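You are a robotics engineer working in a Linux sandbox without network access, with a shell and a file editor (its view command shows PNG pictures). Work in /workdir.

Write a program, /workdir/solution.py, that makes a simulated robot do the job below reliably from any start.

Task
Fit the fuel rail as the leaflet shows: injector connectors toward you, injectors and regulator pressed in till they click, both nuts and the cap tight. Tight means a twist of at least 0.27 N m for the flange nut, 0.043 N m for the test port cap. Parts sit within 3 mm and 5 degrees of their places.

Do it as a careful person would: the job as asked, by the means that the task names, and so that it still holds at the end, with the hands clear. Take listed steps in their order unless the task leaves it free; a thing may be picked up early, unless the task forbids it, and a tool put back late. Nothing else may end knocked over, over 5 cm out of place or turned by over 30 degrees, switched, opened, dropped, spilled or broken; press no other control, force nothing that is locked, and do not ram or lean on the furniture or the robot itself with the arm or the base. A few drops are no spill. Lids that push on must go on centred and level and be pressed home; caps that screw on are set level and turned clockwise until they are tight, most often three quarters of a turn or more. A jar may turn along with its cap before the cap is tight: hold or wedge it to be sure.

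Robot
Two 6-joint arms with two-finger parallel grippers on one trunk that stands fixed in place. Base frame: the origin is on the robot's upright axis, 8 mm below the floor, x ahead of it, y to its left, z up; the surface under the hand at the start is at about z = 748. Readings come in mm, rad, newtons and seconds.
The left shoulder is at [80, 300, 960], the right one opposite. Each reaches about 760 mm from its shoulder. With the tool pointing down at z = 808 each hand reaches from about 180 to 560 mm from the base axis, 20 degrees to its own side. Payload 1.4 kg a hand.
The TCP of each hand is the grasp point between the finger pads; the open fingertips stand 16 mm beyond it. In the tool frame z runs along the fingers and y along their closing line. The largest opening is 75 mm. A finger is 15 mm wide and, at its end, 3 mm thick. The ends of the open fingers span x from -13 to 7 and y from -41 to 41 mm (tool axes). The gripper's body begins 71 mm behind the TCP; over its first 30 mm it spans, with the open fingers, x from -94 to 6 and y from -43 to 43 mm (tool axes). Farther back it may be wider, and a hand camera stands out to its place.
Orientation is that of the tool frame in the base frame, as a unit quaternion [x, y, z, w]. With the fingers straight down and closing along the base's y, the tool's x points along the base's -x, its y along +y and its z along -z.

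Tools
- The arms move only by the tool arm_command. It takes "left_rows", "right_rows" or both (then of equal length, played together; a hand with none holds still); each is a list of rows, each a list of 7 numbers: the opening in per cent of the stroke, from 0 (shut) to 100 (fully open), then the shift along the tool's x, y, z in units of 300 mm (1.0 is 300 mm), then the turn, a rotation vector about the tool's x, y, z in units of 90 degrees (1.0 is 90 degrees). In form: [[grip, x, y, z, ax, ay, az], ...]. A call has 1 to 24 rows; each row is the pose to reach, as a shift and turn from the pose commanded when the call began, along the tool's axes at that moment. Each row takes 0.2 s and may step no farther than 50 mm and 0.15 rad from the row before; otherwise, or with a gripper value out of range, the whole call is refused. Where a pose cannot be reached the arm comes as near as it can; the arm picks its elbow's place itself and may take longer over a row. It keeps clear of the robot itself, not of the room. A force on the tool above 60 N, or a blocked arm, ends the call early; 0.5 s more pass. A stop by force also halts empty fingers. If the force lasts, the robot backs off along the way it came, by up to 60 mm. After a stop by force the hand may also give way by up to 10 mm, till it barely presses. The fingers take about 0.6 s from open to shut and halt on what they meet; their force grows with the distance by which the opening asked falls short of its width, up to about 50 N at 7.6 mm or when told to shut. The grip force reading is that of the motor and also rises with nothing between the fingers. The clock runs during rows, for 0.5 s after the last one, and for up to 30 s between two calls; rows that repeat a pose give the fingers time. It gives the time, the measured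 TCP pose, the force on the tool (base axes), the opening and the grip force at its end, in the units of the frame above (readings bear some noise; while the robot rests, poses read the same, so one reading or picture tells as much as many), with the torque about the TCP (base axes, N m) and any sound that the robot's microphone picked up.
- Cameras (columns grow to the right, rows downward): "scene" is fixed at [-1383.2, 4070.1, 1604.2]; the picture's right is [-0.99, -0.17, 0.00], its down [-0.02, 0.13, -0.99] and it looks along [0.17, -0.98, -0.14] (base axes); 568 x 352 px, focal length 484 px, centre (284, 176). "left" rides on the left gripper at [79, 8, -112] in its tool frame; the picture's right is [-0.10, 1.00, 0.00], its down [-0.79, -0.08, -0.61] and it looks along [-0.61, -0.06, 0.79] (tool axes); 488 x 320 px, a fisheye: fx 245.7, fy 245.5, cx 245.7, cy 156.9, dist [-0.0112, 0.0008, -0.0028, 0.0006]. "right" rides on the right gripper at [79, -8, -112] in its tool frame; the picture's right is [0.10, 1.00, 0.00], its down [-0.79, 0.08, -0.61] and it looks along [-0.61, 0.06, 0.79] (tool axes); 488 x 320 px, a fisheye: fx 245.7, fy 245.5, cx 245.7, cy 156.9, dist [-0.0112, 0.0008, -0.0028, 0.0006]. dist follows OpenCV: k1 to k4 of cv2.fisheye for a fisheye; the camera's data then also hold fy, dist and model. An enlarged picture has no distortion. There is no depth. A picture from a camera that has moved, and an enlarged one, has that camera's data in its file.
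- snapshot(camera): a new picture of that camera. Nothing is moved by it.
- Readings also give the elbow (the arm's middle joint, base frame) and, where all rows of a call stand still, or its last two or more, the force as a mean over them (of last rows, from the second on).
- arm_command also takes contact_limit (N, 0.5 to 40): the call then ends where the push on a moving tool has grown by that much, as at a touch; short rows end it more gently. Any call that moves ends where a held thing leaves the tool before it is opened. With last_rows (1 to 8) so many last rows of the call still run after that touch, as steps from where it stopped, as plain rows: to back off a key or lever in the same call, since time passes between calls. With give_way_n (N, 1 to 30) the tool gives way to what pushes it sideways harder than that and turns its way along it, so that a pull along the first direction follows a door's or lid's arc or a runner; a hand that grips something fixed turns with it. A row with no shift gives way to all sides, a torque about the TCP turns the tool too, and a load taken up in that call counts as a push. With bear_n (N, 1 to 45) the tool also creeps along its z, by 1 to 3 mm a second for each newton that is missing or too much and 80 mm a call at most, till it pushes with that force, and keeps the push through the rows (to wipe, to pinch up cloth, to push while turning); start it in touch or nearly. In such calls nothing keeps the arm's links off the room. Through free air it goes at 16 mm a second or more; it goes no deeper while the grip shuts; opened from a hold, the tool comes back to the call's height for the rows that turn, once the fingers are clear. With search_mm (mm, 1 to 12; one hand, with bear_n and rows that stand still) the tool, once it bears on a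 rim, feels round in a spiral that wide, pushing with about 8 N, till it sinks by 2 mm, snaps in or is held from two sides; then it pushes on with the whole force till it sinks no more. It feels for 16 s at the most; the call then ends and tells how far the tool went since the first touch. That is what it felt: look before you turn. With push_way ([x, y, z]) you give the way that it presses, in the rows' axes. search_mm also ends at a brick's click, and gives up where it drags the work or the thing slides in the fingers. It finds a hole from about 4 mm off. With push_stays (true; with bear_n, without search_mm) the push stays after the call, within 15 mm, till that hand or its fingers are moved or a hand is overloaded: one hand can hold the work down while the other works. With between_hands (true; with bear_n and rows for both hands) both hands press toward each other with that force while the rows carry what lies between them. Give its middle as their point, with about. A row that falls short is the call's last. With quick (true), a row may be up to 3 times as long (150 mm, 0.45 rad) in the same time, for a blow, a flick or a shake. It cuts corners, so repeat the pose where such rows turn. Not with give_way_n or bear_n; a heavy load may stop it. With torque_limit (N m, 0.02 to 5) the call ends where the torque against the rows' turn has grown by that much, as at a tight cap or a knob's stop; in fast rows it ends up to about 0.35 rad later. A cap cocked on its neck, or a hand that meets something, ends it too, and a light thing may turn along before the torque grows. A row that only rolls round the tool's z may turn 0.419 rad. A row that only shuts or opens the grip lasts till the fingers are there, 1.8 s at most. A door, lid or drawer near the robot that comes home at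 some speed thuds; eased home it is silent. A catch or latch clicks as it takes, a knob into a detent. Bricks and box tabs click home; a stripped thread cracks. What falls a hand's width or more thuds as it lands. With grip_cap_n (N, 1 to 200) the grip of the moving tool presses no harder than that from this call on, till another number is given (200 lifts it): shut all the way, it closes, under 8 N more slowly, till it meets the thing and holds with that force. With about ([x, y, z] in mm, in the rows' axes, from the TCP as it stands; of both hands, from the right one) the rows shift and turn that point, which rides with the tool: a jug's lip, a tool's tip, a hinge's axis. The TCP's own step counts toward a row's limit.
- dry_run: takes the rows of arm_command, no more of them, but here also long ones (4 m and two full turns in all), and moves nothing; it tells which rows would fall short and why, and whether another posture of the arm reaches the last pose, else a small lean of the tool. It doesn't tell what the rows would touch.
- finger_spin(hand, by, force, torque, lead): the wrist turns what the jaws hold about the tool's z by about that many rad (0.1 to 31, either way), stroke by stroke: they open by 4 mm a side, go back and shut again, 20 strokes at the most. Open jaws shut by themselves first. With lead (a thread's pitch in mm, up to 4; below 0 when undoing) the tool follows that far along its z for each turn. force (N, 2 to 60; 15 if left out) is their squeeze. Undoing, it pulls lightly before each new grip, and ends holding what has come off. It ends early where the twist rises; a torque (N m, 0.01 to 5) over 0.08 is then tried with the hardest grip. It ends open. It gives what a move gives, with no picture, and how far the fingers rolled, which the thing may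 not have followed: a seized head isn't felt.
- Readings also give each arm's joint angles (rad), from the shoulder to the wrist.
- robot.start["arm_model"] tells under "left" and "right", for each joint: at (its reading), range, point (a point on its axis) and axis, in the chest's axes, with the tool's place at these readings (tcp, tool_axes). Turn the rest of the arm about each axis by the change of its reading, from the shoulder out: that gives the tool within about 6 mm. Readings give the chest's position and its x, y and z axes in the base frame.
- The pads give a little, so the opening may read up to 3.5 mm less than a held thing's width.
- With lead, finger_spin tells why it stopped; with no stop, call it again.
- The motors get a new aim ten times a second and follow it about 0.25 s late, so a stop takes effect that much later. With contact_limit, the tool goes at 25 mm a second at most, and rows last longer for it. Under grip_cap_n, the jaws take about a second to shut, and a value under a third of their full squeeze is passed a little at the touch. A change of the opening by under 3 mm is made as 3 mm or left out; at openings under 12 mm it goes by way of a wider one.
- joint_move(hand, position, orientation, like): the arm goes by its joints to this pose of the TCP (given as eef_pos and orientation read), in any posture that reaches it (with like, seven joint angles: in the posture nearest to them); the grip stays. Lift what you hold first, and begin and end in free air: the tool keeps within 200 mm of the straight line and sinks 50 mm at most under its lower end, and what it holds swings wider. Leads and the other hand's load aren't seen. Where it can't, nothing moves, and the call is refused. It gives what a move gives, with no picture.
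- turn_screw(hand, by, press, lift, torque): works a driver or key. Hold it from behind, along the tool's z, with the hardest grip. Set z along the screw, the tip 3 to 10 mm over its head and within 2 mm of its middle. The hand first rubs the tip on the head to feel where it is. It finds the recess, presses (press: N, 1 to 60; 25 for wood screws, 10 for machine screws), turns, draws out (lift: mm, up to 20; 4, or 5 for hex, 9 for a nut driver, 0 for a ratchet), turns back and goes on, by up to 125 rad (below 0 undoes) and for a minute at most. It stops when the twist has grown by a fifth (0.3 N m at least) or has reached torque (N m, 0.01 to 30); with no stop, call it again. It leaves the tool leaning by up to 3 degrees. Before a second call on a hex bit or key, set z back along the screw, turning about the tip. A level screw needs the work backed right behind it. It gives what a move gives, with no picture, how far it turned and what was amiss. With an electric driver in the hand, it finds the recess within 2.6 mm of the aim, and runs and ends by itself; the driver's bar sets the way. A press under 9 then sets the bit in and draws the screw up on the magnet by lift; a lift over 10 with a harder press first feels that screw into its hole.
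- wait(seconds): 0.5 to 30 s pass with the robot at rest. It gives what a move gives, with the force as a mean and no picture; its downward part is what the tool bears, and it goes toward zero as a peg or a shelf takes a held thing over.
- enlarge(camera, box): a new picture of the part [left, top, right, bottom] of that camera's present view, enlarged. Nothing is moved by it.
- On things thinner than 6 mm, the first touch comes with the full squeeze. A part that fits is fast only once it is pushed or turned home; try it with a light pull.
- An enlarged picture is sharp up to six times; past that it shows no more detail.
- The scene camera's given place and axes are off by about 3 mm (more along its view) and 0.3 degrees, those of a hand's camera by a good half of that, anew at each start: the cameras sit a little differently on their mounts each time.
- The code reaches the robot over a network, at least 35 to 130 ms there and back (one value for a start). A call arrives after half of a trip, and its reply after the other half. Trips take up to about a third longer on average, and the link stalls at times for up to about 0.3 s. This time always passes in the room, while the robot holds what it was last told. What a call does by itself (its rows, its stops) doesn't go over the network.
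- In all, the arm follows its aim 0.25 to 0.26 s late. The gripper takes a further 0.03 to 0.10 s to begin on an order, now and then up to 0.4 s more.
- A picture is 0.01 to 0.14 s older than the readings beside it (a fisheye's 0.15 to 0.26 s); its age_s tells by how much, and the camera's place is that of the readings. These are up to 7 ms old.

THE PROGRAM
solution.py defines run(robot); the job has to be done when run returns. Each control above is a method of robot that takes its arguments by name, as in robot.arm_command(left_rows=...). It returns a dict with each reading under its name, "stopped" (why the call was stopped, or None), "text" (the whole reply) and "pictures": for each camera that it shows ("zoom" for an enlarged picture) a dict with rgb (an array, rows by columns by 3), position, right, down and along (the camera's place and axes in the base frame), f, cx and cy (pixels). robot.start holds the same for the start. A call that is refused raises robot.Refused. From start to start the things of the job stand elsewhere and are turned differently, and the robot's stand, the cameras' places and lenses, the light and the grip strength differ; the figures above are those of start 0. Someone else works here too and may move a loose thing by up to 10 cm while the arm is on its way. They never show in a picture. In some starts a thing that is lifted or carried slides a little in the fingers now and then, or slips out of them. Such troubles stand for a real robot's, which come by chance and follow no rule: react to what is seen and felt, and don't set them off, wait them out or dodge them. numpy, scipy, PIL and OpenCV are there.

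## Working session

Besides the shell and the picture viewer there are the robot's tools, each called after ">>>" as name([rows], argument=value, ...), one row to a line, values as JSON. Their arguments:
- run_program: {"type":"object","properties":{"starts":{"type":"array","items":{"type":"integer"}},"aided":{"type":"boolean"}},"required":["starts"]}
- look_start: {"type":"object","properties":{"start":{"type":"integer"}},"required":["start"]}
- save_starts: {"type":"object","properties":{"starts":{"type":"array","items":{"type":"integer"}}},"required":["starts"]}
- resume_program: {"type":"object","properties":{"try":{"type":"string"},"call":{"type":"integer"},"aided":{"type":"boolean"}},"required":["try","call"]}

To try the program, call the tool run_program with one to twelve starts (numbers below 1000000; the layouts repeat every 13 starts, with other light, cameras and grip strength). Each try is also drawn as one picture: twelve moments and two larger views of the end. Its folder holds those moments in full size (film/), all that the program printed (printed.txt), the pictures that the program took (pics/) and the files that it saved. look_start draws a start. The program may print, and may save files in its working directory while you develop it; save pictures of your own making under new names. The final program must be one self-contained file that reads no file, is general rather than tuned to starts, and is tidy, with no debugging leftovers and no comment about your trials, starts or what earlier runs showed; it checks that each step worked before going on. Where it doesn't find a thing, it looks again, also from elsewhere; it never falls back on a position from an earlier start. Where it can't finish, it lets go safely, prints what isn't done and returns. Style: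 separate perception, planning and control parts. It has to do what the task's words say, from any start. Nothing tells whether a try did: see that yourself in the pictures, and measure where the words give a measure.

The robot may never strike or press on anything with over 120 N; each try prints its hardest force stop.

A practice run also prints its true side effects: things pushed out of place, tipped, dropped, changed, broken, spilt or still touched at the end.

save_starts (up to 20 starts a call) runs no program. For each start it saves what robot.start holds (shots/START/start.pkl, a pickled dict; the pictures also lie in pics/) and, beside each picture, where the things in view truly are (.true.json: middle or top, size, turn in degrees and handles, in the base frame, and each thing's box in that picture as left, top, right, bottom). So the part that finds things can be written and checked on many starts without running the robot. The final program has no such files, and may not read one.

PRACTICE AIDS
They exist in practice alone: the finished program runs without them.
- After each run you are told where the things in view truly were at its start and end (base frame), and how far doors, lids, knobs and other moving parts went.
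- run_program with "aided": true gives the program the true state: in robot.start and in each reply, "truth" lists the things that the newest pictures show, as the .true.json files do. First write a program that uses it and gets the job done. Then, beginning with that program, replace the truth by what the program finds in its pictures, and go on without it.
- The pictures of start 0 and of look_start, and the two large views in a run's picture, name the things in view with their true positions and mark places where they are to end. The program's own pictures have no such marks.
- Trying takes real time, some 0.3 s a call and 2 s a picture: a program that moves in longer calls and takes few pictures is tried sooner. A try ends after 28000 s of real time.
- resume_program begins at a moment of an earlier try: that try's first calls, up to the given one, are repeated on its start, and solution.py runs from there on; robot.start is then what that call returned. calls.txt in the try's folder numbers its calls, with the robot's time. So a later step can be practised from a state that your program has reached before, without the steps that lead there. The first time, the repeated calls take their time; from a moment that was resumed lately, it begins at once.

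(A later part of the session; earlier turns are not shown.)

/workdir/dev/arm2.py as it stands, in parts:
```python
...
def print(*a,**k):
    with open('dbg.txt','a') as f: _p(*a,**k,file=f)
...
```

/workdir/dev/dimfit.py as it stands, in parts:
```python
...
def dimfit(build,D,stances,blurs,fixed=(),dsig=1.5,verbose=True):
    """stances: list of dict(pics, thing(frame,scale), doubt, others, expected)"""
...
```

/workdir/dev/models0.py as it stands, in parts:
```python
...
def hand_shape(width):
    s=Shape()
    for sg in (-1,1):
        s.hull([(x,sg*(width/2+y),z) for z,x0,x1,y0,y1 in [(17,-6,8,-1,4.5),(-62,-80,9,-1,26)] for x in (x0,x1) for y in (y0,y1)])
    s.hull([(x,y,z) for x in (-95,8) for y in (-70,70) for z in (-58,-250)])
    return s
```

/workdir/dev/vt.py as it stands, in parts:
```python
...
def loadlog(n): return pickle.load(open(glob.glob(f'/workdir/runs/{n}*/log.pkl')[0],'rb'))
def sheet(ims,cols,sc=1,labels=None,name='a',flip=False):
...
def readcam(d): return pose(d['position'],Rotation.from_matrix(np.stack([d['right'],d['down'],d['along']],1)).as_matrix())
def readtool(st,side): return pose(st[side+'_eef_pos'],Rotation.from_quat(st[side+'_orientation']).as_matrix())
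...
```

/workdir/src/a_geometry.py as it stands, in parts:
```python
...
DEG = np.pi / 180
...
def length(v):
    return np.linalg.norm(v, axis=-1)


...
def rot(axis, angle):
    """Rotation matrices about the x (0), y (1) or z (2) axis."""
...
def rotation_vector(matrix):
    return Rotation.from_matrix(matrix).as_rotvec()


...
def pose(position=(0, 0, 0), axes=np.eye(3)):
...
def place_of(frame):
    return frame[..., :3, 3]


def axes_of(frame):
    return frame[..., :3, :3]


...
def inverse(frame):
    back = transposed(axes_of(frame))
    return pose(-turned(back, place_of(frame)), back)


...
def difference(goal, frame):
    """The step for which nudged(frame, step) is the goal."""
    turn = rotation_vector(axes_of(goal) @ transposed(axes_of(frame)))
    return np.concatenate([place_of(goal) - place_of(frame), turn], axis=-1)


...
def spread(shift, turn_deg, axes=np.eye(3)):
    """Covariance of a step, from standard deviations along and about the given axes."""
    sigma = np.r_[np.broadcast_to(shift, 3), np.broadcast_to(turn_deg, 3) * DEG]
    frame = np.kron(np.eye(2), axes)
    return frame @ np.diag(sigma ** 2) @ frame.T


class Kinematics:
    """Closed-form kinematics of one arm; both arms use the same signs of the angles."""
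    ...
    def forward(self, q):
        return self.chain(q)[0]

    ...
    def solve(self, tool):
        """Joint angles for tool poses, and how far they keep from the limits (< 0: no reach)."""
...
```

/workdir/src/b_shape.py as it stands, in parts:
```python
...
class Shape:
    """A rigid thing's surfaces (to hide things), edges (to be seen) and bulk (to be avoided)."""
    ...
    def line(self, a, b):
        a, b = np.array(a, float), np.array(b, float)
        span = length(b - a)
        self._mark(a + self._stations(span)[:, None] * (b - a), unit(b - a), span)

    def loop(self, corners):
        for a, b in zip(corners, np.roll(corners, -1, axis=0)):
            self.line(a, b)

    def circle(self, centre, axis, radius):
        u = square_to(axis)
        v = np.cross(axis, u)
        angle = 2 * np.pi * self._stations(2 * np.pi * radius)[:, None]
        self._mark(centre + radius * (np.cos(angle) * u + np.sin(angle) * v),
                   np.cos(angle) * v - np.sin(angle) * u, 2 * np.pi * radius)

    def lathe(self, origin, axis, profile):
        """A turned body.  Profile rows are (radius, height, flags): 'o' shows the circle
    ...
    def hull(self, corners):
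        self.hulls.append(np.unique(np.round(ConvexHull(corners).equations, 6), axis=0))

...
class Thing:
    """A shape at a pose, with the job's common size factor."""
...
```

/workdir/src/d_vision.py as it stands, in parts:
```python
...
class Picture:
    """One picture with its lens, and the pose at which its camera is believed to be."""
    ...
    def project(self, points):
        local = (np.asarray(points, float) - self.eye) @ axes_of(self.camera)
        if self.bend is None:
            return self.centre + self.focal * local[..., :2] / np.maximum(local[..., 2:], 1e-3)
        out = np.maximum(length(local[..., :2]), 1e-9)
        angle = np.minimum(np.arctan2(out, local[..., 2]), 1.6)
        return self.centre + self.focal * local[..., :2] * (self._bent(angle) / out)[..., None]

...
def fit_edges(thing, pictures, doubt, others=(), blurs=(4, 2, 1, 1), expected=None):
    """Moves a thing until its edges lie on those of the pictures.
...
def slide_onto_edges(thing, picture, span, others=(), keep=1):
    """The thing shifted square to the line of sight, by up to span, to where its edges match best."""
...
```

```bash
cd /workdir && cat runs/013_start0/dbg.txt && cat > /tmp/v.py <<'E'
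exec(open('/workdir/dev/vt.py').read())
P=[e for e in loadlog('013') if e['kind']=='pic']
from collections import Counter; print(Counter(e['name'] for e in P))
names=sys.argv[1].split(','); step=int(sys.argv[2]); cols=int(sys.argv[3]); sc=float(sys.argv[4]); ims=[]; lab=[]
for n in names:
    for k,e in list(enumerate([e for e in P if e['name']==n]))[::step]:
        im=e['pic']['rgb']
        if e['pic']['f']>1500: im=cv2.resize(im[94:394,94:394],(488,488),interpolation=cv2.INTER_CUBIC) if n in('seal','nut','cap','spacer') else im
        ims.append(np.clip(255*(im/255.)**.75,0,255).astype(np.uint8)); lab.append(f'{n}{k}')
sheet(ims,cols,sc,lab,flip=True)
E
python3 /tmp/v.py inj 2 4 .95
```

```text
unreachable [405.04 277.71 946.52]
seal 12
inj 11
unreachable [624.81 374.52 938.43]
unreachable [589.68 387.11 927.47]
inj 7
railL 10
railR 10
spacer 10
STOPPED None t: 333.1
reg 9
Counter({'inj': 25, 'seal': 24, 'nut': 20, 'iblock': 12, 'railL': 10, 'tabL': 10, 'railR': 10, 'tabR': 10, 'rail': 10, 'spacer': 10, 'cap': 10, 'pblock': 10, 'reg': 9, 'driver': 9})
```

View /workdir/pics/a.png

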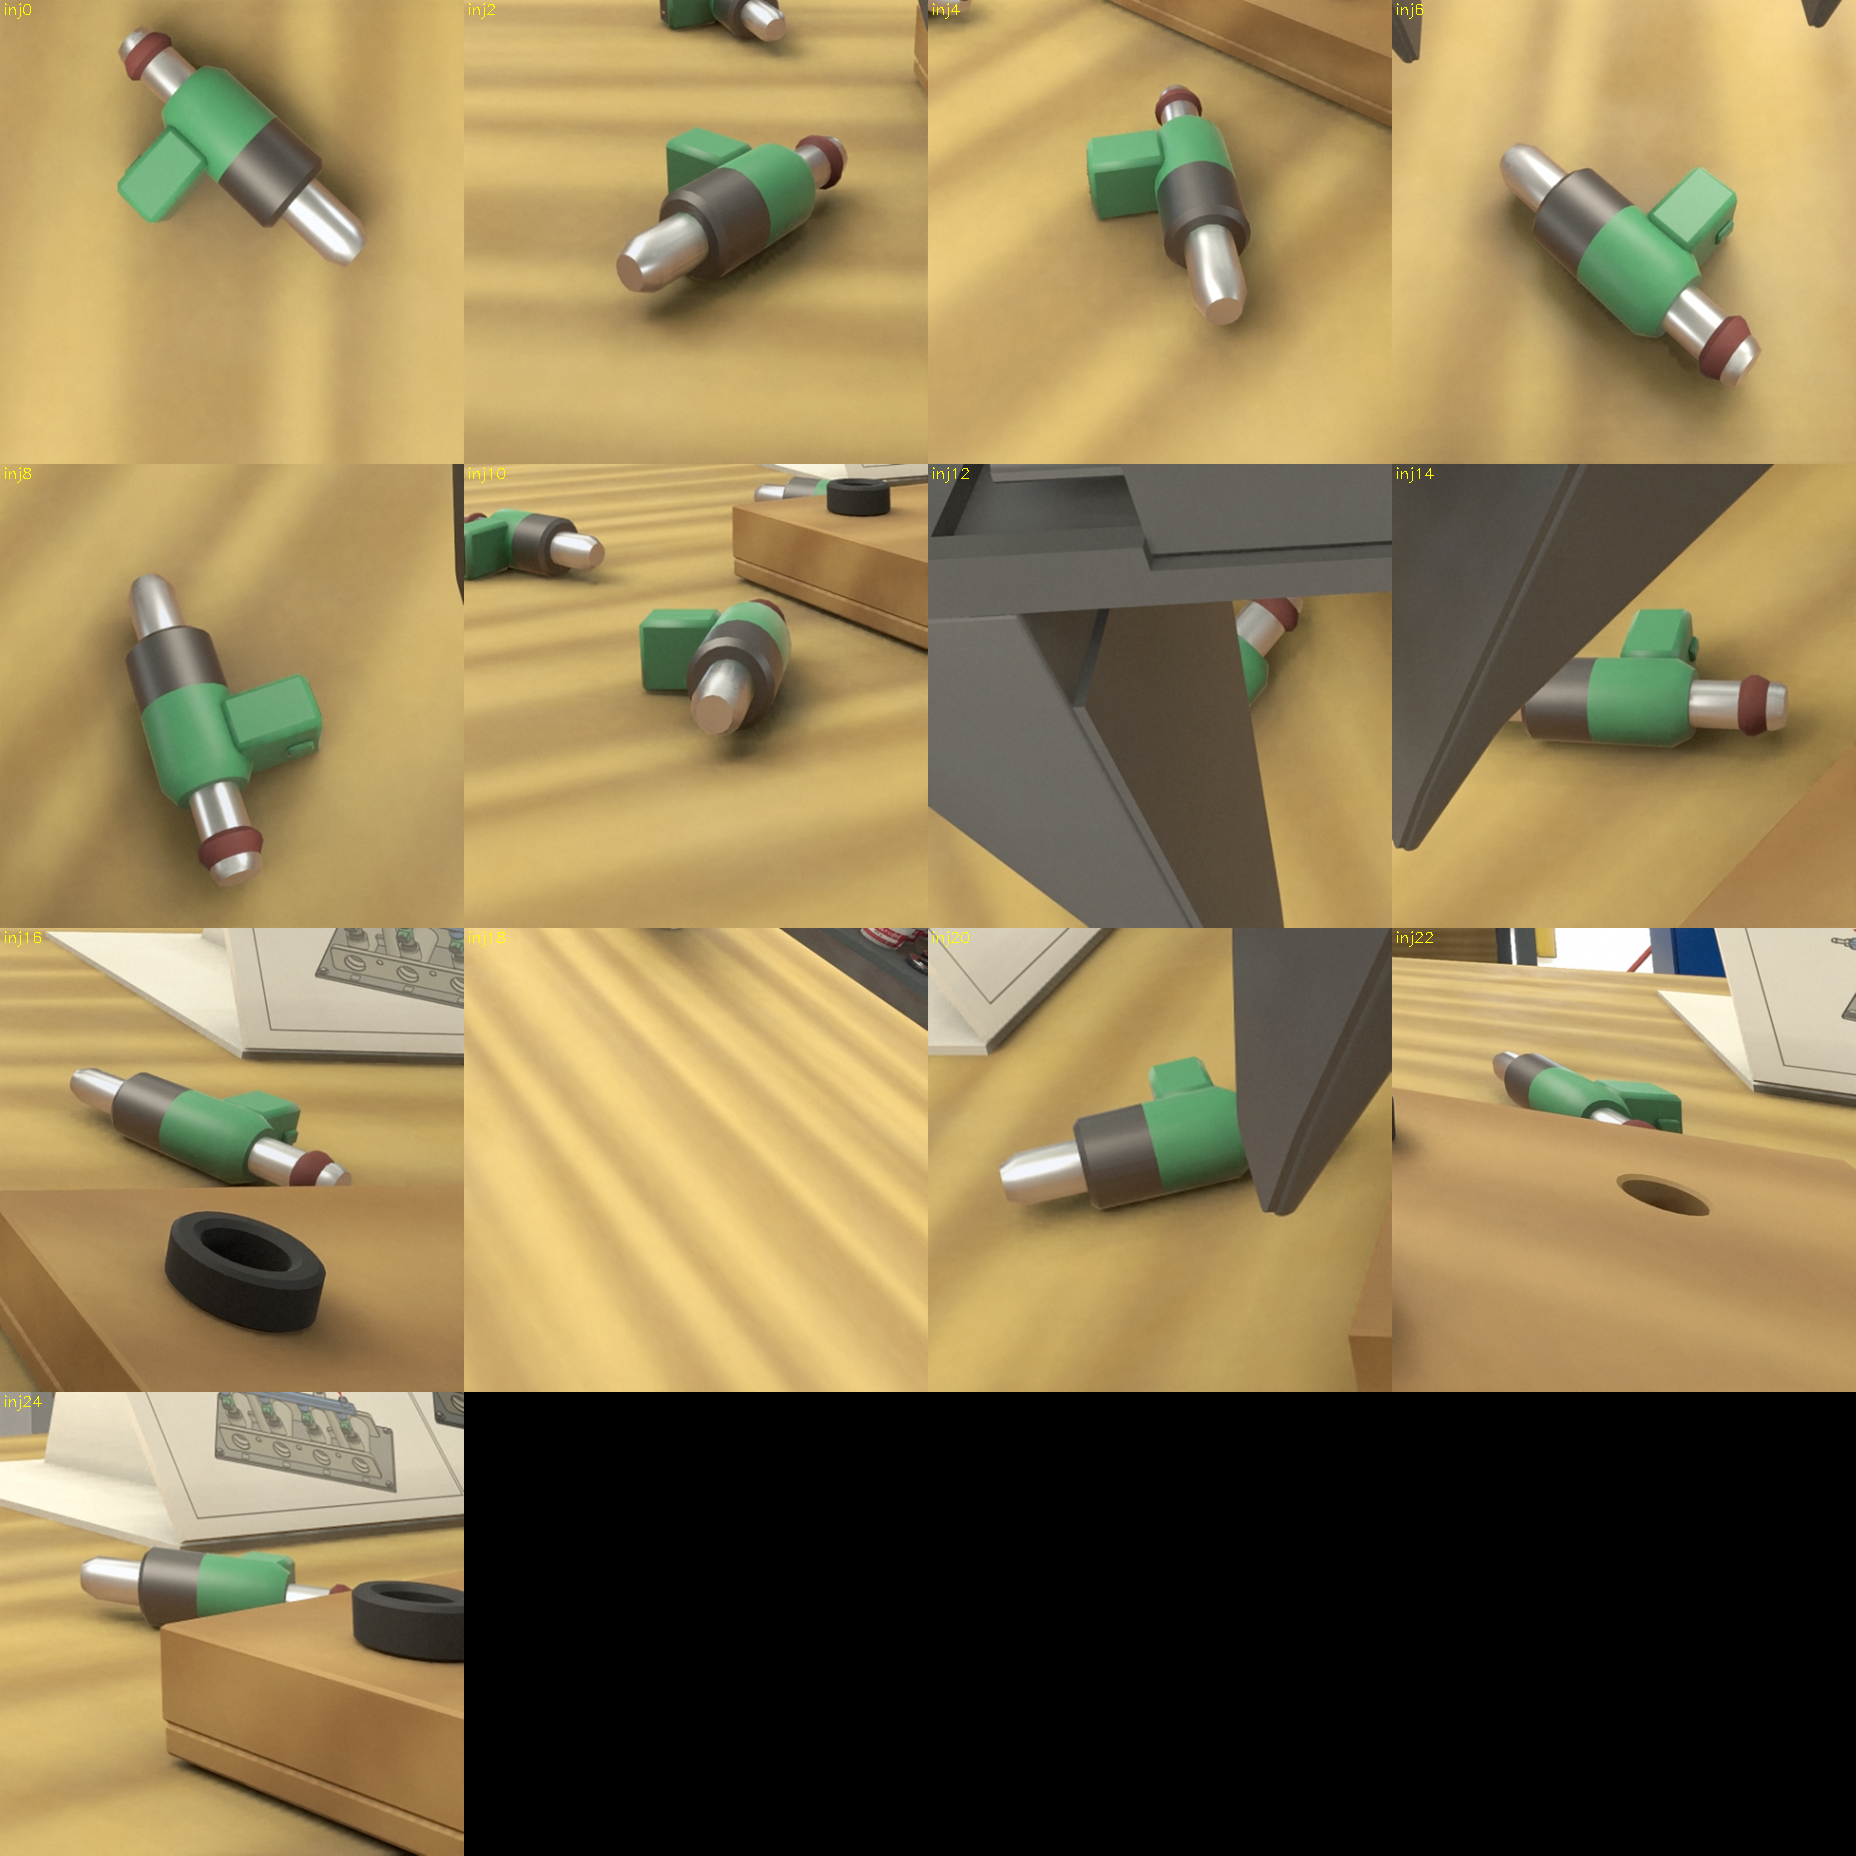

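```bash
cd /workdir && python3 /tmp/v.py seal,nut,cap,spacer,reg 3 6 .66 >/dev/null; cp pics/a.png pics/b.png; python3 /tmp/v.py railL,tabL,railR,rail 3 4 .95 > /dev/null
```

```text
(no output)
```

View /workdir/pics/b.png

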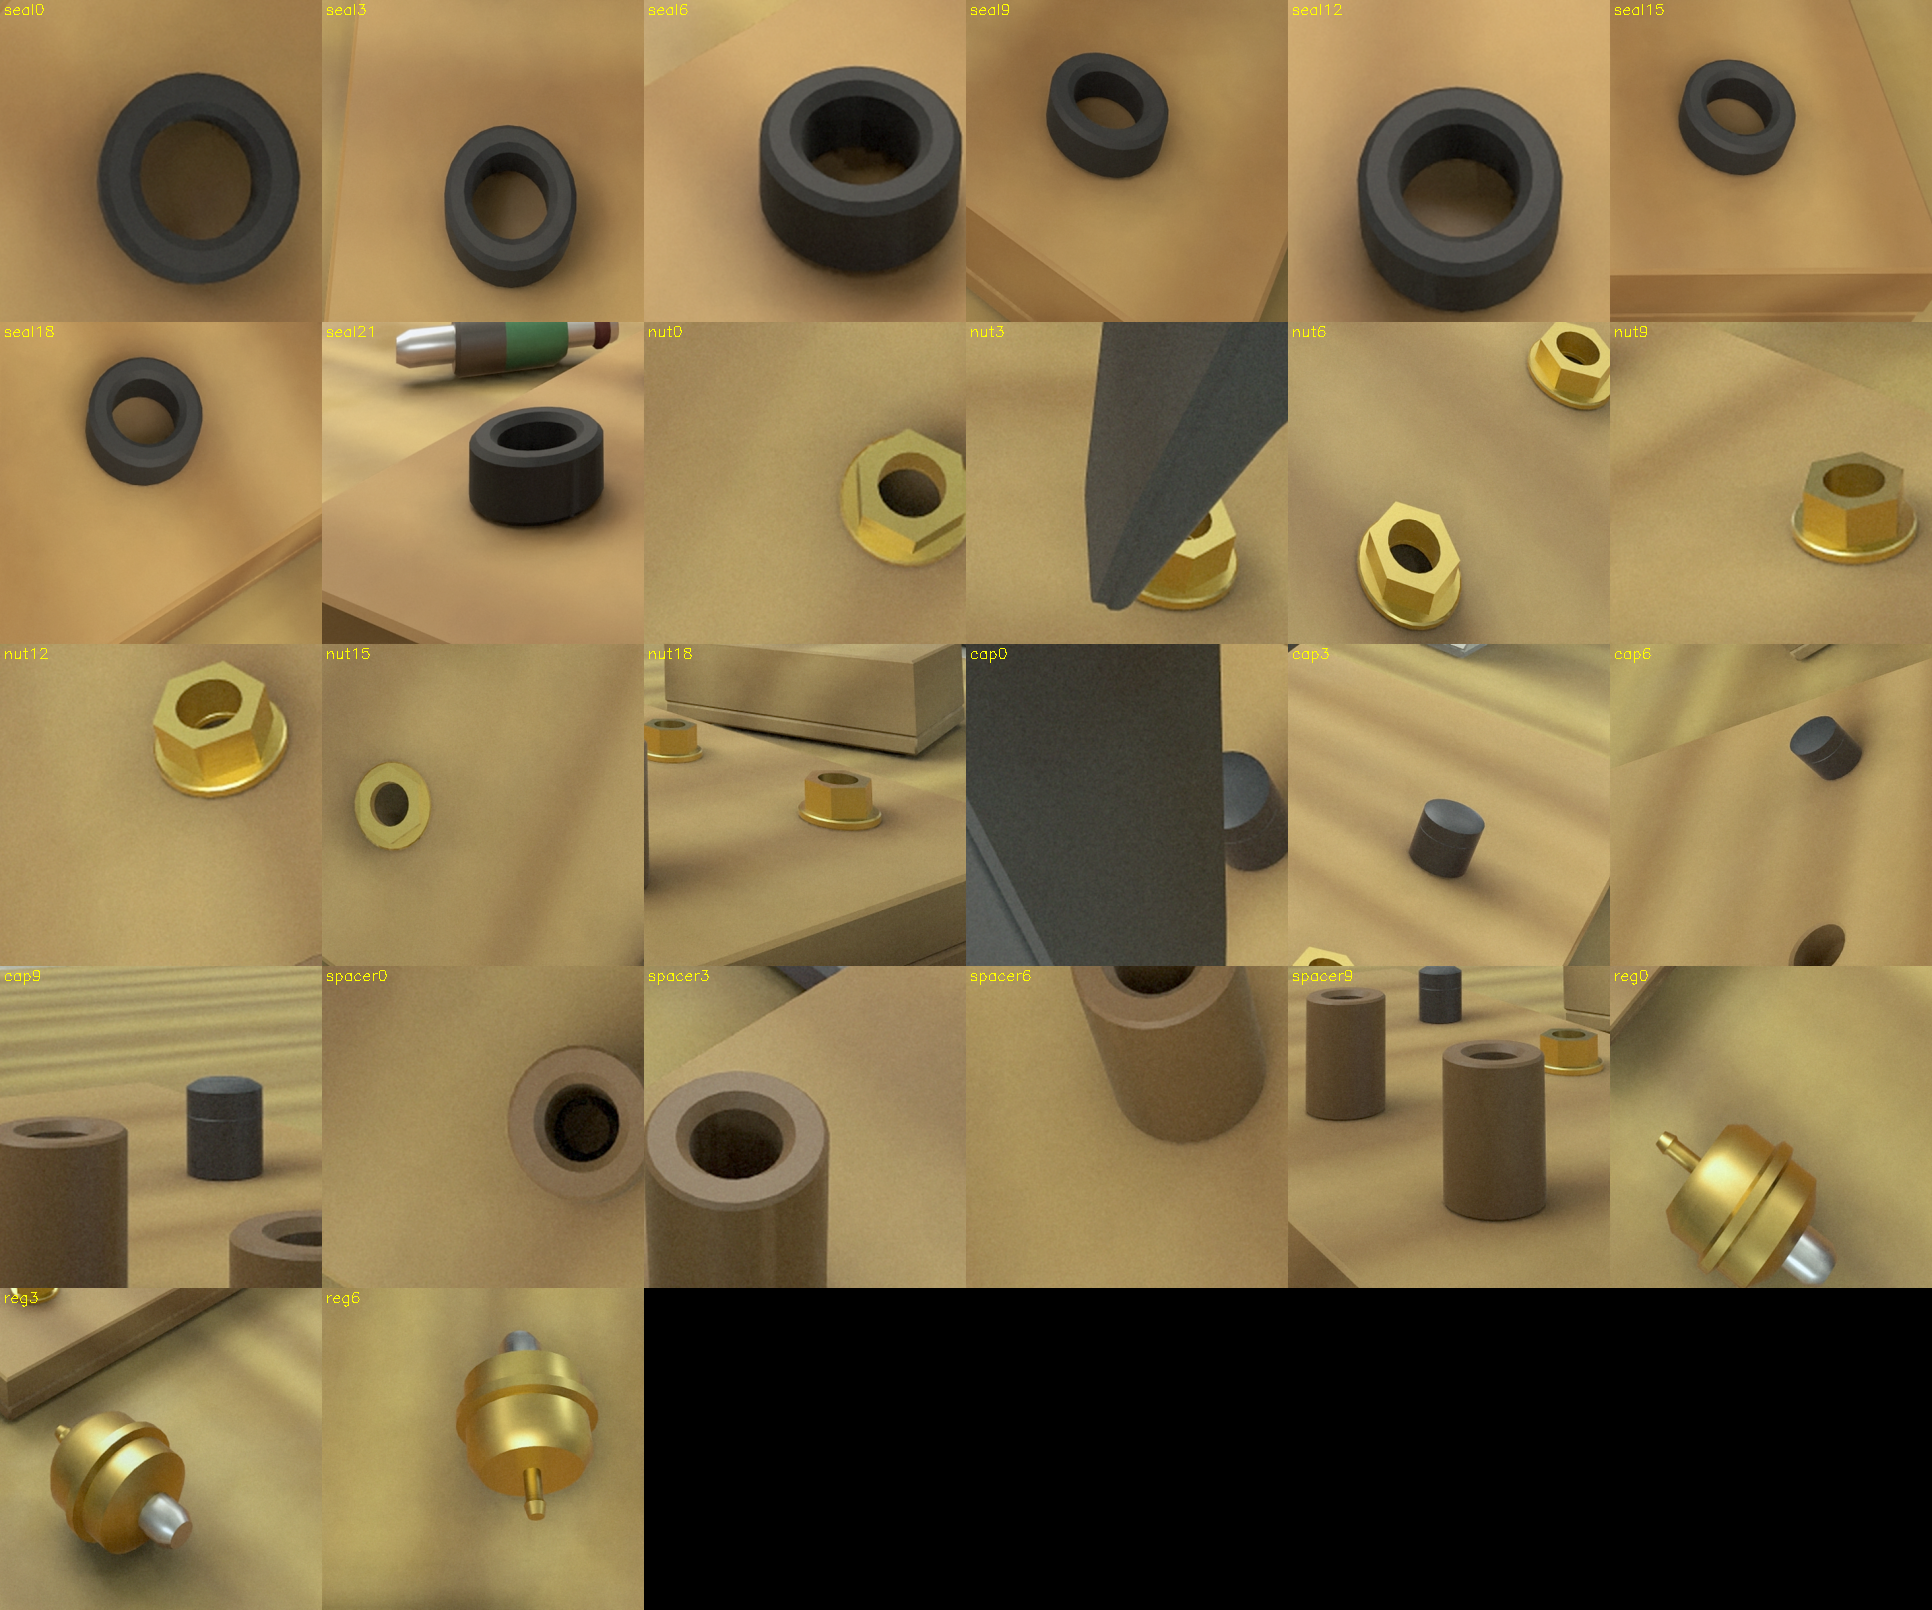

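View /workdir/pics/a.png

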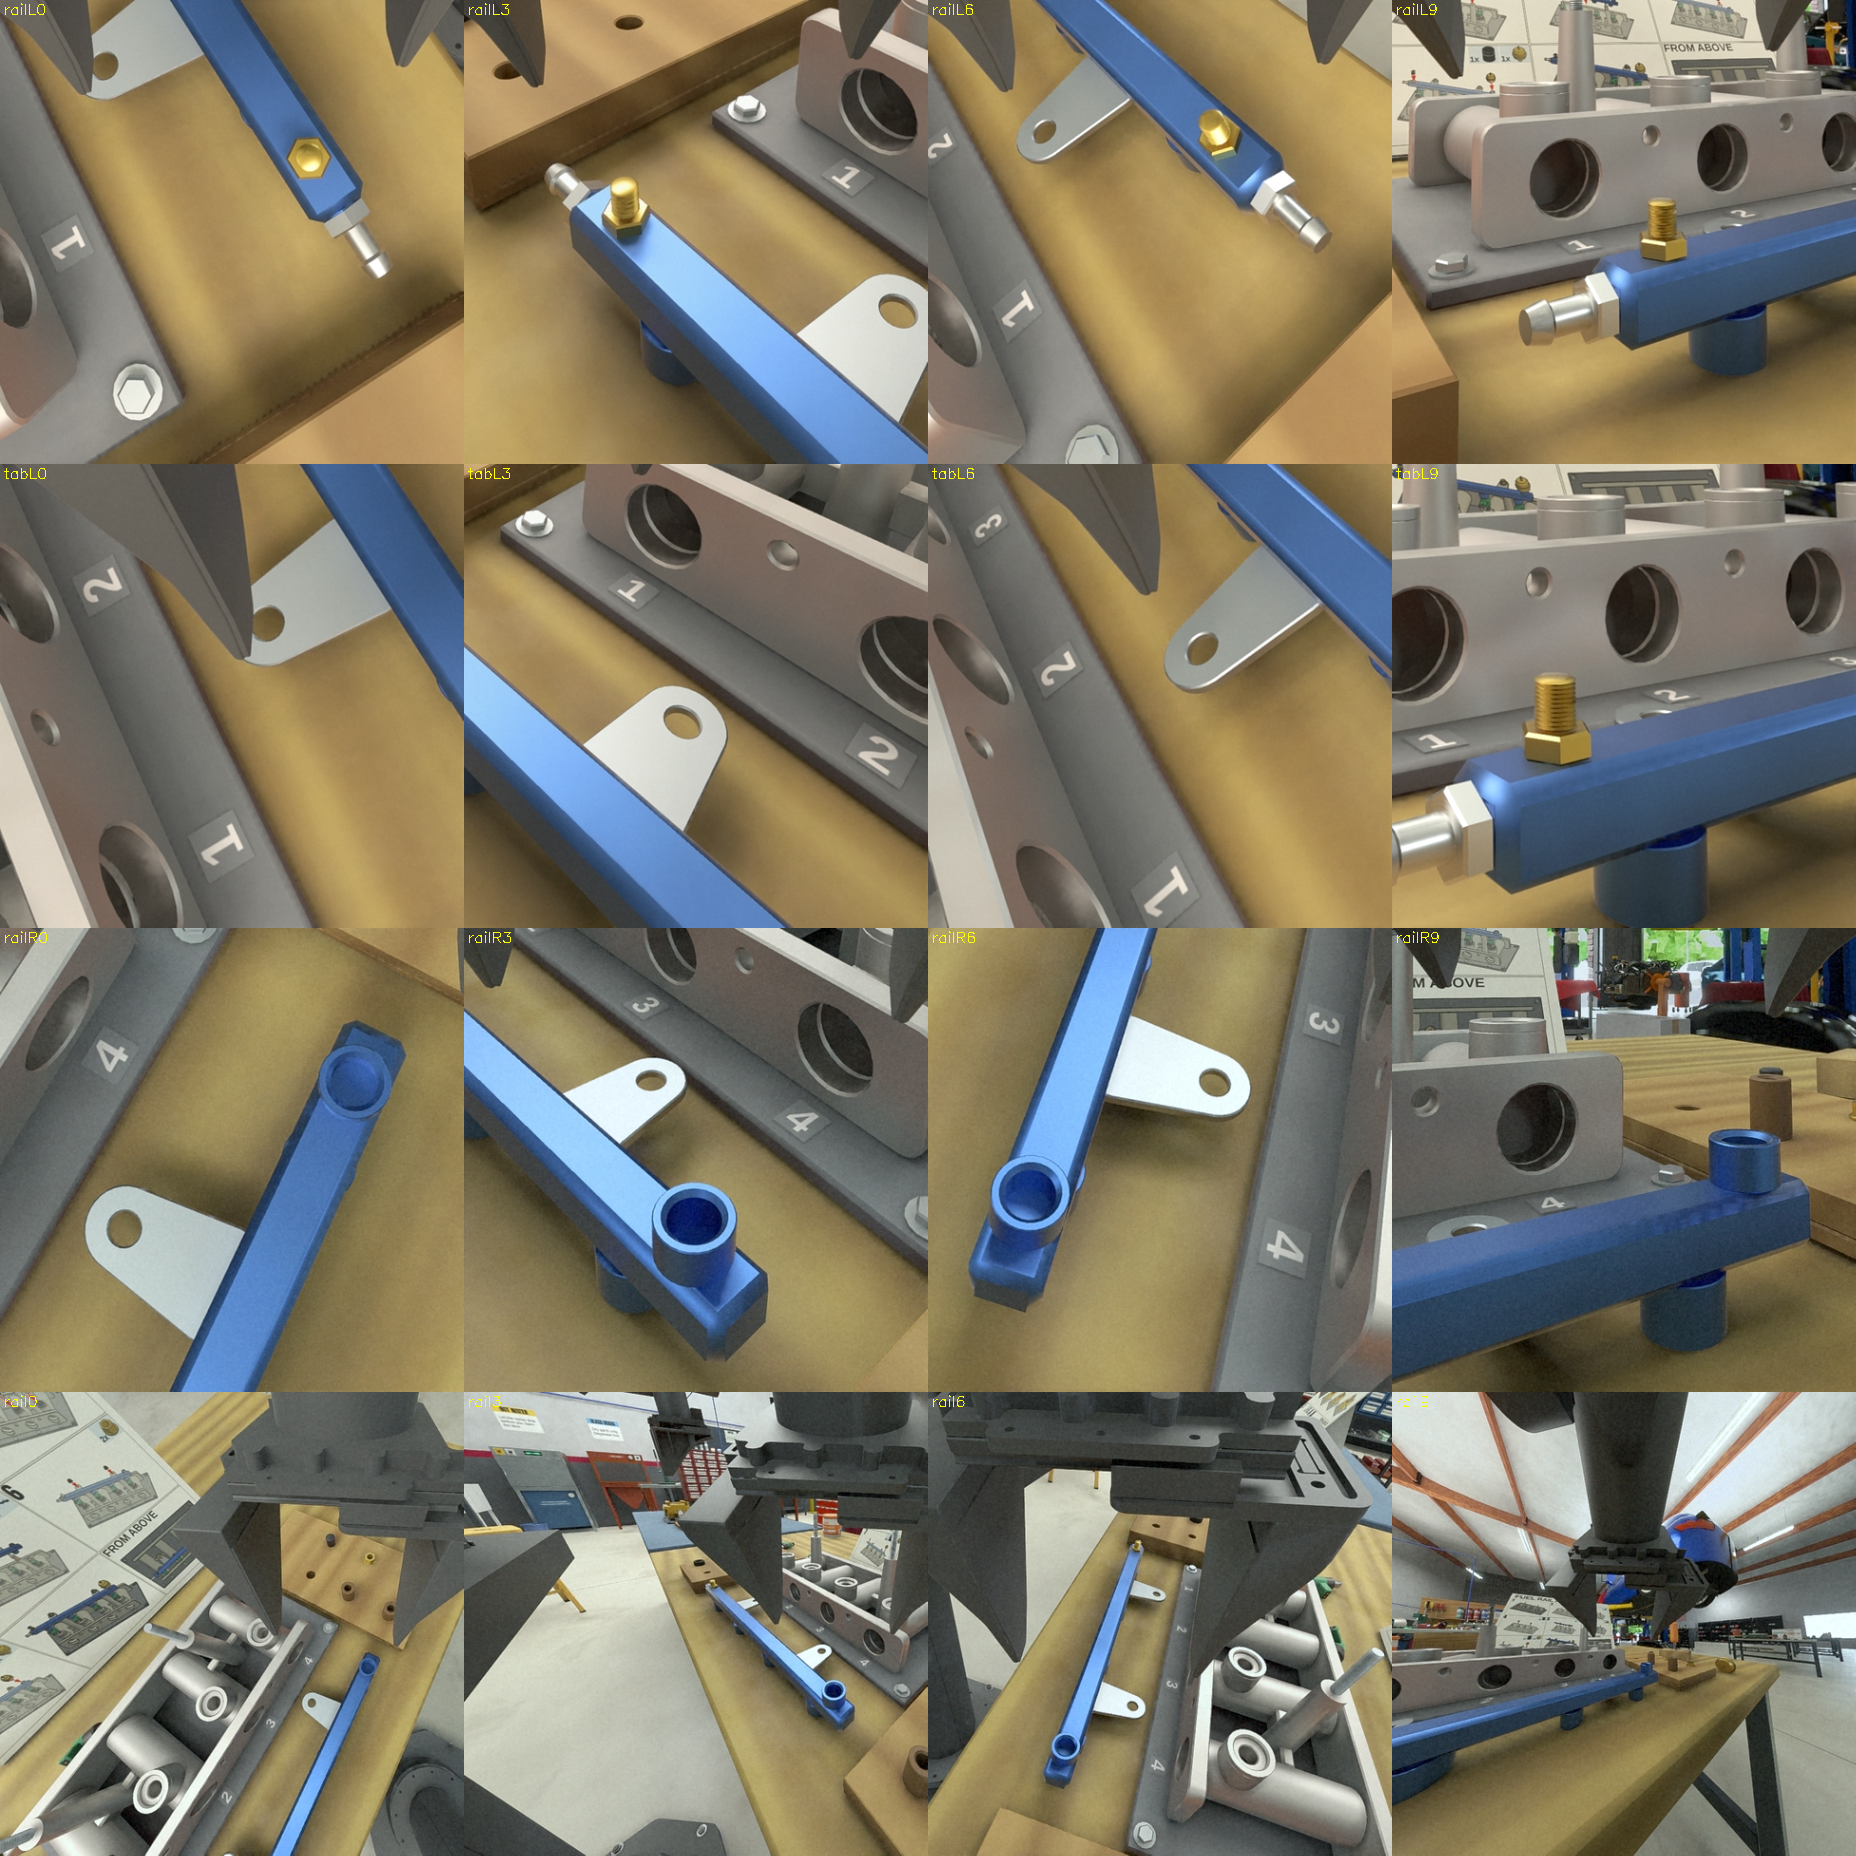

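```bash
cd /workdir && cat > /tmp/v.py <<'E'
exec(open('/workdir/dev/vt.py').read())
P=[e for e in loadlog('013') if e['kind']=='pic']
for side in('left','right'):
    kin=Kinematics(side); sg=kin.sign; E=[e for e in P if e['side']==side]
    qj=np.array([e['state'][side+'_joint angles'] for e in E]); q=np.stack([-sg*qj[:,0],qj[:,1],qj[:,3]-np.pi/2,qj[:,4],sg*(qj[:,5]-np.pi/2),-sg*qj[:,6]],1)
    T=np.array([readtool(e['state'],side) for e in E]); C=np.array([readcam(e['pic']) for e in E]); F=kin.forward(q)
    U=np.array([1,1,1,57.3,57.3,57.3])
    d=difference(inverse(F)@T,pose())*U; print(side,'F^-1 T',d.mean(0),d.std(0))
    d=difference(T,F)*U; print(side,'T-F',d.mean(0),d.std(0))
    for n,A in(('F',F),('T',T),('mix',pose(place_of(T),axes_of(F)))):
        M=inverse(A)@C; m=pose(place_of(M).mean(0),Rotation.from_matrix(axes_of(M)).mean().as_matrix()); print(n,place_of(m),(difference(M,m)*U).std(0))
s=pickle.load(open('shots/0/start.pkl','rb'))
for k in (0,1,2,13,14,26):
  s=pickle.load(open(f'shots/{k}/start.pkl','rb'))
  for side in('left','right'):
    M=inverse(readtool(s,side))@readcam(s['pictures'][side]); d=s['pictures'][side]; print(k,side,place_of(M),rotation_vector(axes_of(M))*57.3,d['f'],d['fy'],d['cx'],d['cy'],d['dist'],d['rgb'].shape)
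E
python3 /tmp/v.py
```

```text
left F^-1 T [-0.06 -0.   -0.03 -0.   -0.01 -0.01] [0.29 0.29 0.24 0.07 0.05 0.05]
left T-F [ 0.1  -0.01  0.06 -0.01 -0.03  0.01] [0.27 0.25 0.29 0.05 0.06 0.06]
F [  79.82    6.32 -112.6 ] [0.25 0.25 0.26 0.06 0.06 0.07]
T [  79.85    6.34 -112.59] [0.21 0.29 0.16 0.05 0.05 0.08]
mix [  79.88    6.32 -112.57] [0.21 0.29 0.17 0.06 0.06 0.07]
right F^-1 T [-0.11  0.06 -0.07 -0.01 -0.01 -0.01] [0.28 0.24 0.16 0.06 0.07 0.05]
right T-F [ 0.14  0.01  0.14 -0.01 -0.02  0.01] [0.22 0.19 0.25 0.05 0.07 0.05]
F [  79.15   -6.36 -113.65] [0.31 0.36 0.26 0.06 0.1  0.13]
T [  79.24   -6.39 -113.59] [0.22 0.35 0.21 0.06 0.08 0.12]
mix [  79.26   -6.42 -113.58] [0.21 0.34 0.24 0.06 0.1  0.13]
0 left [  79.94    6.12 -112.6 ] [-28.48 -31.36  91.72] 245.7 245.5 245.7 156.9 [-0.01  0.   -0.    0.  ] (320, 488, 3)
0 right [  79.17   -6.35 -113.49] [-30.46 -27.72  81.02] 245.7 245.5 245.7 156.9 [-0.01  0.   -0.    0.  ] (320, 488, 3)
1 left [  79.59    6.24 -112.5 ] [-28.49 -31.29  91.77] 245.7 245.5 245.7 156.9 [-0.01  0.   -0.    0.  ] (320, 488, 3)
1 right [  79.46   -6.72 -113.54] [-30.65 -27.66  81.05] 245.7 245.5 245.7 156.9 [-0.01  0.   -0.    0.  ] (320, 488, 3)
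2 left [  80.17    5.88 -112.81] [-28.52 -31.35  91.81] 245.7 245.5 245.7 156.9 [-0.01  0.   -0.    0.  ] (320, 488, 3)
2 right [  79.17   -6.62 -113.4 ] [-30.63 -27.79  81.03] 245.7 245.5 245.7 156.9 [-0.01  0.   -0.    0.  ] (320, 488, 3)
13 left [  79.94    6.32 -112.59] [-28.51 -31.36  91.72] 245.7 245.5 245.7 156.9 [-0.01  0.   -0.    0.  ] (320, 488, 3)
13 right [  79.27   -6.25 -113.49] [-30.49 -27.72  81.03] 245.7 245.5 245.7 156.9 [-0.01  0.   -0.    0.  ] (320, 488, 3)
14 left [  80.31    6.23 -112.54] [-28.5  -31.54  91.72] 245.7 245.5 245.7 156.9 [-0.01  0.   -0.    0.  ] (320, 488, 3)
14 right [  79.39   -6.42 -113.82] [-30.66 -27.88  81.12] 245.7 245.5 245.7 156.9 [-0.01  0.   -0.    0.  ] (320, 488, 3)
26 left [  79.85    6.16 -112.59] [-28.5  -31.37  91.72] 245.7 245.5 245.7 156.9 [-0.01  0.   -0.    0.  ] (320, 488, 3)
26 right [  79.07   -6.25 -113.59] [-30.48 -27.73  80.99] 245.7 245.5 245.7 156.9 [-0.01  0.   -0.    0.  ] (320, 488, 3)
```

```bash
cd /workdir && cat > dev/models2.py <<'E'
O=(0,0,0)
def ring(r,h,ri,c,ci):
    s=Shape(); s.lathe(O,Z,[(ri,ci,'o'),(ri+ci,0,''),(r-c,0,''),(r,c,'o|'),(r,h-c,'o'),(r-c,h,'o'),(ri+ci,h,'o'),(ri,h-ci,'o'),(ri,ci,'')]); return s
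SEAL=dict(r=12.,h=11.,ri=6.8,c=1.,ci=1.3); SPACER=dict(r=9.5,h=27.,ri=4.8,c=.7,ci=1.4)
def cap(r,h,h1,r2,hg):
    s=Shape(); s.lathe(O,Z,[(0,0,''),(r,0,'o|'),(r,hg,'o|'),(r,h1,'o'),(r2,h-.3,''),(0,h,'')]); return s
CAP=dict(r=7.3,h=17.,h1=15.5,r2=3.5,hg=10.5)
def nut(r,t,a,h,ri):
    s=Shape(); s.lathe(O,Z,[(ri,0,''),(r,0,'o'),(r,t,'o'),(ri,t,'')]); s.circle(Z*h,Z,ri)
    c=np.array([[a*np.cos(k*np.pi/3),a*np.sin(k*np.pi/3),0] for k in range(6)])
    s.hull(np.vstack([c+Z*t,c+Z*h])); s.loop(c+Z*h); s.loop(c+Z*t)
    for p in c: s.line(p+Z*t,p+Z*h)
    return s
NUT=dict(r=9.5,t=1.3,a=7.9,h=9.,ri=4.3)
def reg(r0,rs,z1,z2,rb0,rb,z3,z4,rf,z5,z6,rt,z7,rn,z8,rn2,h):
    s=Shape(); s.lathe(O,Z,[(0,0,''),(r0,0,'o|'),(rs,z1,'|'),(rs,z2,'o'),(rb0,z2,'|'),(rb,z3,'o|'),(rb,z4,'o'),(rf,z4,'o|'),(rf,z5,'o'),(rb,z5,'o|'),(rb,z6,'|'),(rt,z7,'o'),(rn,z7,'|'),(rn,z8,''),(rn2,z8,'|'),(rn,h,'o'),(0,h,'')]); return s
REG=dict(r0=3.8,rs=6.,z1=4.,z2=12.,rb0=13.,rb=17.5,z3=15.,z4=24.,rf=20.,z5=28.,z6=39.,rt=13.5,z7=44.,rn=2.,z8=53.,rn2=2.7,h=57.)
def inj(r0,rn,z1,z2,rb0,rb,z3,z4,z5,rt,z6,ri,z7,ro,z8,z9,rh,h,cx,cy,c0,c1,ct,cc):
    s=Shape(); s.lathe(O,Z,[(0,0,''),(r0,0,'o|'),(rn,z1,'|'),(rn,z2,'o'),(rb0,z2,'o'),(rb,z3,'o|'),(rb,z4,'o|'),(rb,z5,'|'),(rt,z6,'o'),(ri,z6,'o|'),(ri,z7,'o|'),(ro,z8,'|'),(ri,z9,'o|'),(rh,h,'o'),(0,h,'')])
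    sec=lambda x,c:np.array([(-x,y*(cy-c),z+ct*(x-10)/19) for y,z in((-1,c0+c),(1,c0+c),(1,c1-c),(-1,c1-c))])
    s.hull(np.vstack([sec(5,cc),sec(cx,cc)])); s.loop(sec(cx,0))
    for a,b in zip(sec(10,0),sec(cx-1,0)): s.line(a,b)
    return s
INJ=dict(r0=3.8,rn=6.2,z1=5.,z2=19.,rb0=9.5,rb=11.,z3=20.5,z4=36.5,z5=55.5,rt=8.,z6=60.,ri=5.8,z7=70.,ro=7.3,z8=72.,z9=75.5,rh=4.5,h=79.,cx=29.,cy=9.,c0=43.,c1=56.,ct=0.,cc=.1)
def rail(w,c,z0,z1,yl,yr,rc,hc,sy,sr,sri,sz,py,pr,pz,ph,pa,sx,tr,th,tw,tz,bl,br,bz):
    s=Shape()
    sec=lambda y,e=0:np.array([(x,y,z) for x,z in((-w+e,z0+c),(-w+e,z1-c),(-w+c,z1-e),(w-c,z1-e),(w-e,z1-c),(w-e,z0+c),(w-c,z0+e),(-w+c,z0+e))])
    s.hull(np.vstack([sec(yr+3),sec(yl-3),sec(yr,3),sec(yl,3)]))
    for a,b in zip(sec(yr+4),sec(yl-4)): s.line(a,b)
    for y in (yl,yr): s.loop(np.array([(-w+c,y,z0+c),(-w+c,y,z1-c),(w-c,y,z1-c),(w-c,y,z0+c)]))
    for k in(1.5,.5,-.5,-1.5): s.lathe((0,91*k,0),Z,[(0,0,''),(rc,0,'o|'),(rc,hc,'o'),(7,hc,''),(7,z0,'')])
    s.lathe((0,sy,0),Z,[(sr,z1,'o|'),(sr,sz,'o'),(sri+1,sz,'o'),(sri,sz-1,'o'),(sri,z1,'')])
    s.lathe((0,py,0),Z,[(pa,z1,'|'),(pa,ph,''),(pr,ph,'o|'),(pr,pz,'o'),(0,pz+.5,'')])
    s.lathe((0,yl,(z0+z1)/2),Y,[(8,0,''),(8,5,''),(br,5,'|'),(br,bl-6,''),(br+1,bl-6,'|'),(br-.7,bl,'o'),(0,bl,'')])
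    for y in(-91,91):
        a=np.linspace(-80,80,9)*DEG; o=np.array([(w,y-tw,tz)]+[(sx+tr*np.cos(t),y+tr*np.sin(t),tz) for t in a]+[(w,y+tw,tz)])
        for p,q in zip(o[:-1],o[1:]): s.line(p,q)
        s.hull(np.vstack([o,o-3*Z])); s.circle(np.array([sx,y,tz]),Z,th)
    return s
RAIL=dict(w=11.,c=3.5,z0=14.,z1=34.,yl=178.,yr=-179.,rc=11.,hc=12.,sy=-163.,sr=10.5,sri=7.,sz=46.,py=160.,pr=4.,pz=49.,ph=39.,pa=6.5,sx=45.1,tr=12.5,th=5.3,tw=19.,tz=20.,bl=26.,br=4.5,bz=0)
E
cat > dev/fitp.py <<'E'
exec(open('/workdir/dev/vt.py').read()); exec(open('/workdir/dev/models0.py').read()); exec(open('/workdir/dev/models2.py').read()); exec(open('/workdir/dev/dimfit.py').read())
P=[e for e in loadlog('013') if e['kind']=='pic']; hs=hand_shape(75); U=np.array([1,1,1,57.3,57.3,57.3])
CAM={'left':pose([79.85+2.83,6.3+.43,-112.6-2.62],[[-0.0962,-0.7878,-0.6083],[0.9954,-0.0759,-0.0591],[0.0004,-0.6112,0.7915]]),'right':pose([79.25-2.17,-6.4-3,-113.6+2.2],[[0.0982,-0.7868,-0.6094],[0.9952,0.0779,0.0597],[0.0005,-0.6123,0.7906]])}
for c in CAM.values(): c[:3,:3]=Rotation.from_matrix(c[:3,:3]).as_matrix()
OFF={'left':np.array([-1.6,.4,-.4,-.1,.75,2.83])*DEG,'right':np.array([-1.1,.3,0,2.9,-.86,1.74])*DEG}
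if os.path.exists('/workdir/dev/off0.pkl'): OFF=pickle.load(open('/workdir/dev/off0.pkl','rb'))
def mk(e):
    kin=Kinematics(e['side']); q=kin.solve(readtool(e['state'],e['side']))[0]; T=kin.forward(q+OFF[e['side']])
    p=Picture(e['pic'],T@CAM[e['side']],Thing('hand',hs,T)); p.q=q; p.side=e['side']; return p
def lock(names,shape,frame_of,doubt,span=14,minm=.6):
    G={}
    for e in P:
        if e['name'] in names: G.setdefault((e['stance'],tuple(place_of(frame_of(e)))),[]).append(e)
    ST=[]
    for key,E in G.items():
        pics=[mk(e) for e in E]; t=Thing('p',shape,frame_of(E[0]))
        c=[fit_edges(u,pics,doubt,blurs=(8,5,3,2)) for u in (slide_onto_edges(t,pics[0],span,keep=3) if span else [t])]; b=max(c,key=lambda f:f.match)
        if b.count>40 and b.match>minm: ST.append(dict(pics=pics,thing=b.thing,doubt=doubt,truth=t.frame,expected=b.thing.frame))
    print(names,len(ST),'of',len(G)); return ST
if __name__=='__main__':
    from scipy.optimize import least_squares
    obs=[]
    for n,b,D,h in(('seal',ring,SEAL,5.5),('spacer',ring,SPACER,13.5),('cap',cap,CAP,8.5),('nut',nut,NUT,4.5)):
        ST=lock([n],b(**D),lambda e:pose(np.array(e['at'])-[0,0,h],rot(2,3*DEG)),spread(3,[1,1,20]))
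        for s in ST: obs.append((s['pics'][0],s['pics'][0].project(s['thing'].place),place_of(s['truth'])))
    D,F=pickle.load(open('/workdir/dev/fit4.pkl','rb')); P9=[e for e in loadlog('009') if e['kind']=='pic']
    mo=[(mk(P9[i+1]),inverse(readcam(P9[i+1]['pic']))@fr) for i,fr,_ in F]
    def res(x,raw=False):
        off={'left':x[:6],'right':x[6:12]}; M=pose(x[12:15],rot(2,x[15])); a=[];b=[]
        for p,uv,X0 in obs:
            p.camera=Kinematics(p.side).forward(p.q+off[p.side])@CAM[p.side]; a.append((p.project(X0)-uv)/p.focal*length(X0-p.eye))
        for p,CM in mo: b.append(difference(Kinematics(p.side).forward(p.q+off[p.side])@CAM[p.side]@CM,M)*U)
        return (np.array(a),np.array(b)) if raw else np.r_[np.ravel(a)/.8,np.ravel(np.array(b)/[.8,.8,.8,.15,.15,.15])]
    r=least_squares(res,np.r_[OFF['left'],OFF['right'],517,-61,748,.014],loss='cauchy',x_scale='jac'); a,b=res(r.x,True)
    print(r.x[:12]*57.3,r.x[12:],1.48*np.median(np.abs(a),0),1.48*np.median(np.abs(b),0))
    pickle.dump({'left':r.x[:6],'right':r.x[6:12]},open('/workdir/dev/off0.pkl','wb'))
E
python3 dev/fitp.py; python3 dev/fitp.py
```

```text
['seal'] 24 of 24
['spacer'] 9 of 10
['cap'] 7 of 10
['nut'] 12 of 20
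[-0.64  0.21 -0.26  0.15  0.84  2.87 -0.37  2.46 -2.94  3.68 -0.95  1.5 ] [523.48 -52.57 749.59   0.03] [2.46 2.67] [1.53 1.56 0.95 0.13 0.17 0.13]
['seal'] 24 of 24
['spacer'] 10 of 10
['cap'] 9 of 10
['nut'] 17 of 20
[-0.64  0.21 -0.26  0.15  0.84  2.87 -0.37  2.46 -2.94  3.68 -0.95  1.5 ] [526.   -53.81 748.     0.01] [2.92 2.64] [3.67 2.16 2.48 0.13 0.17 1.51]
```

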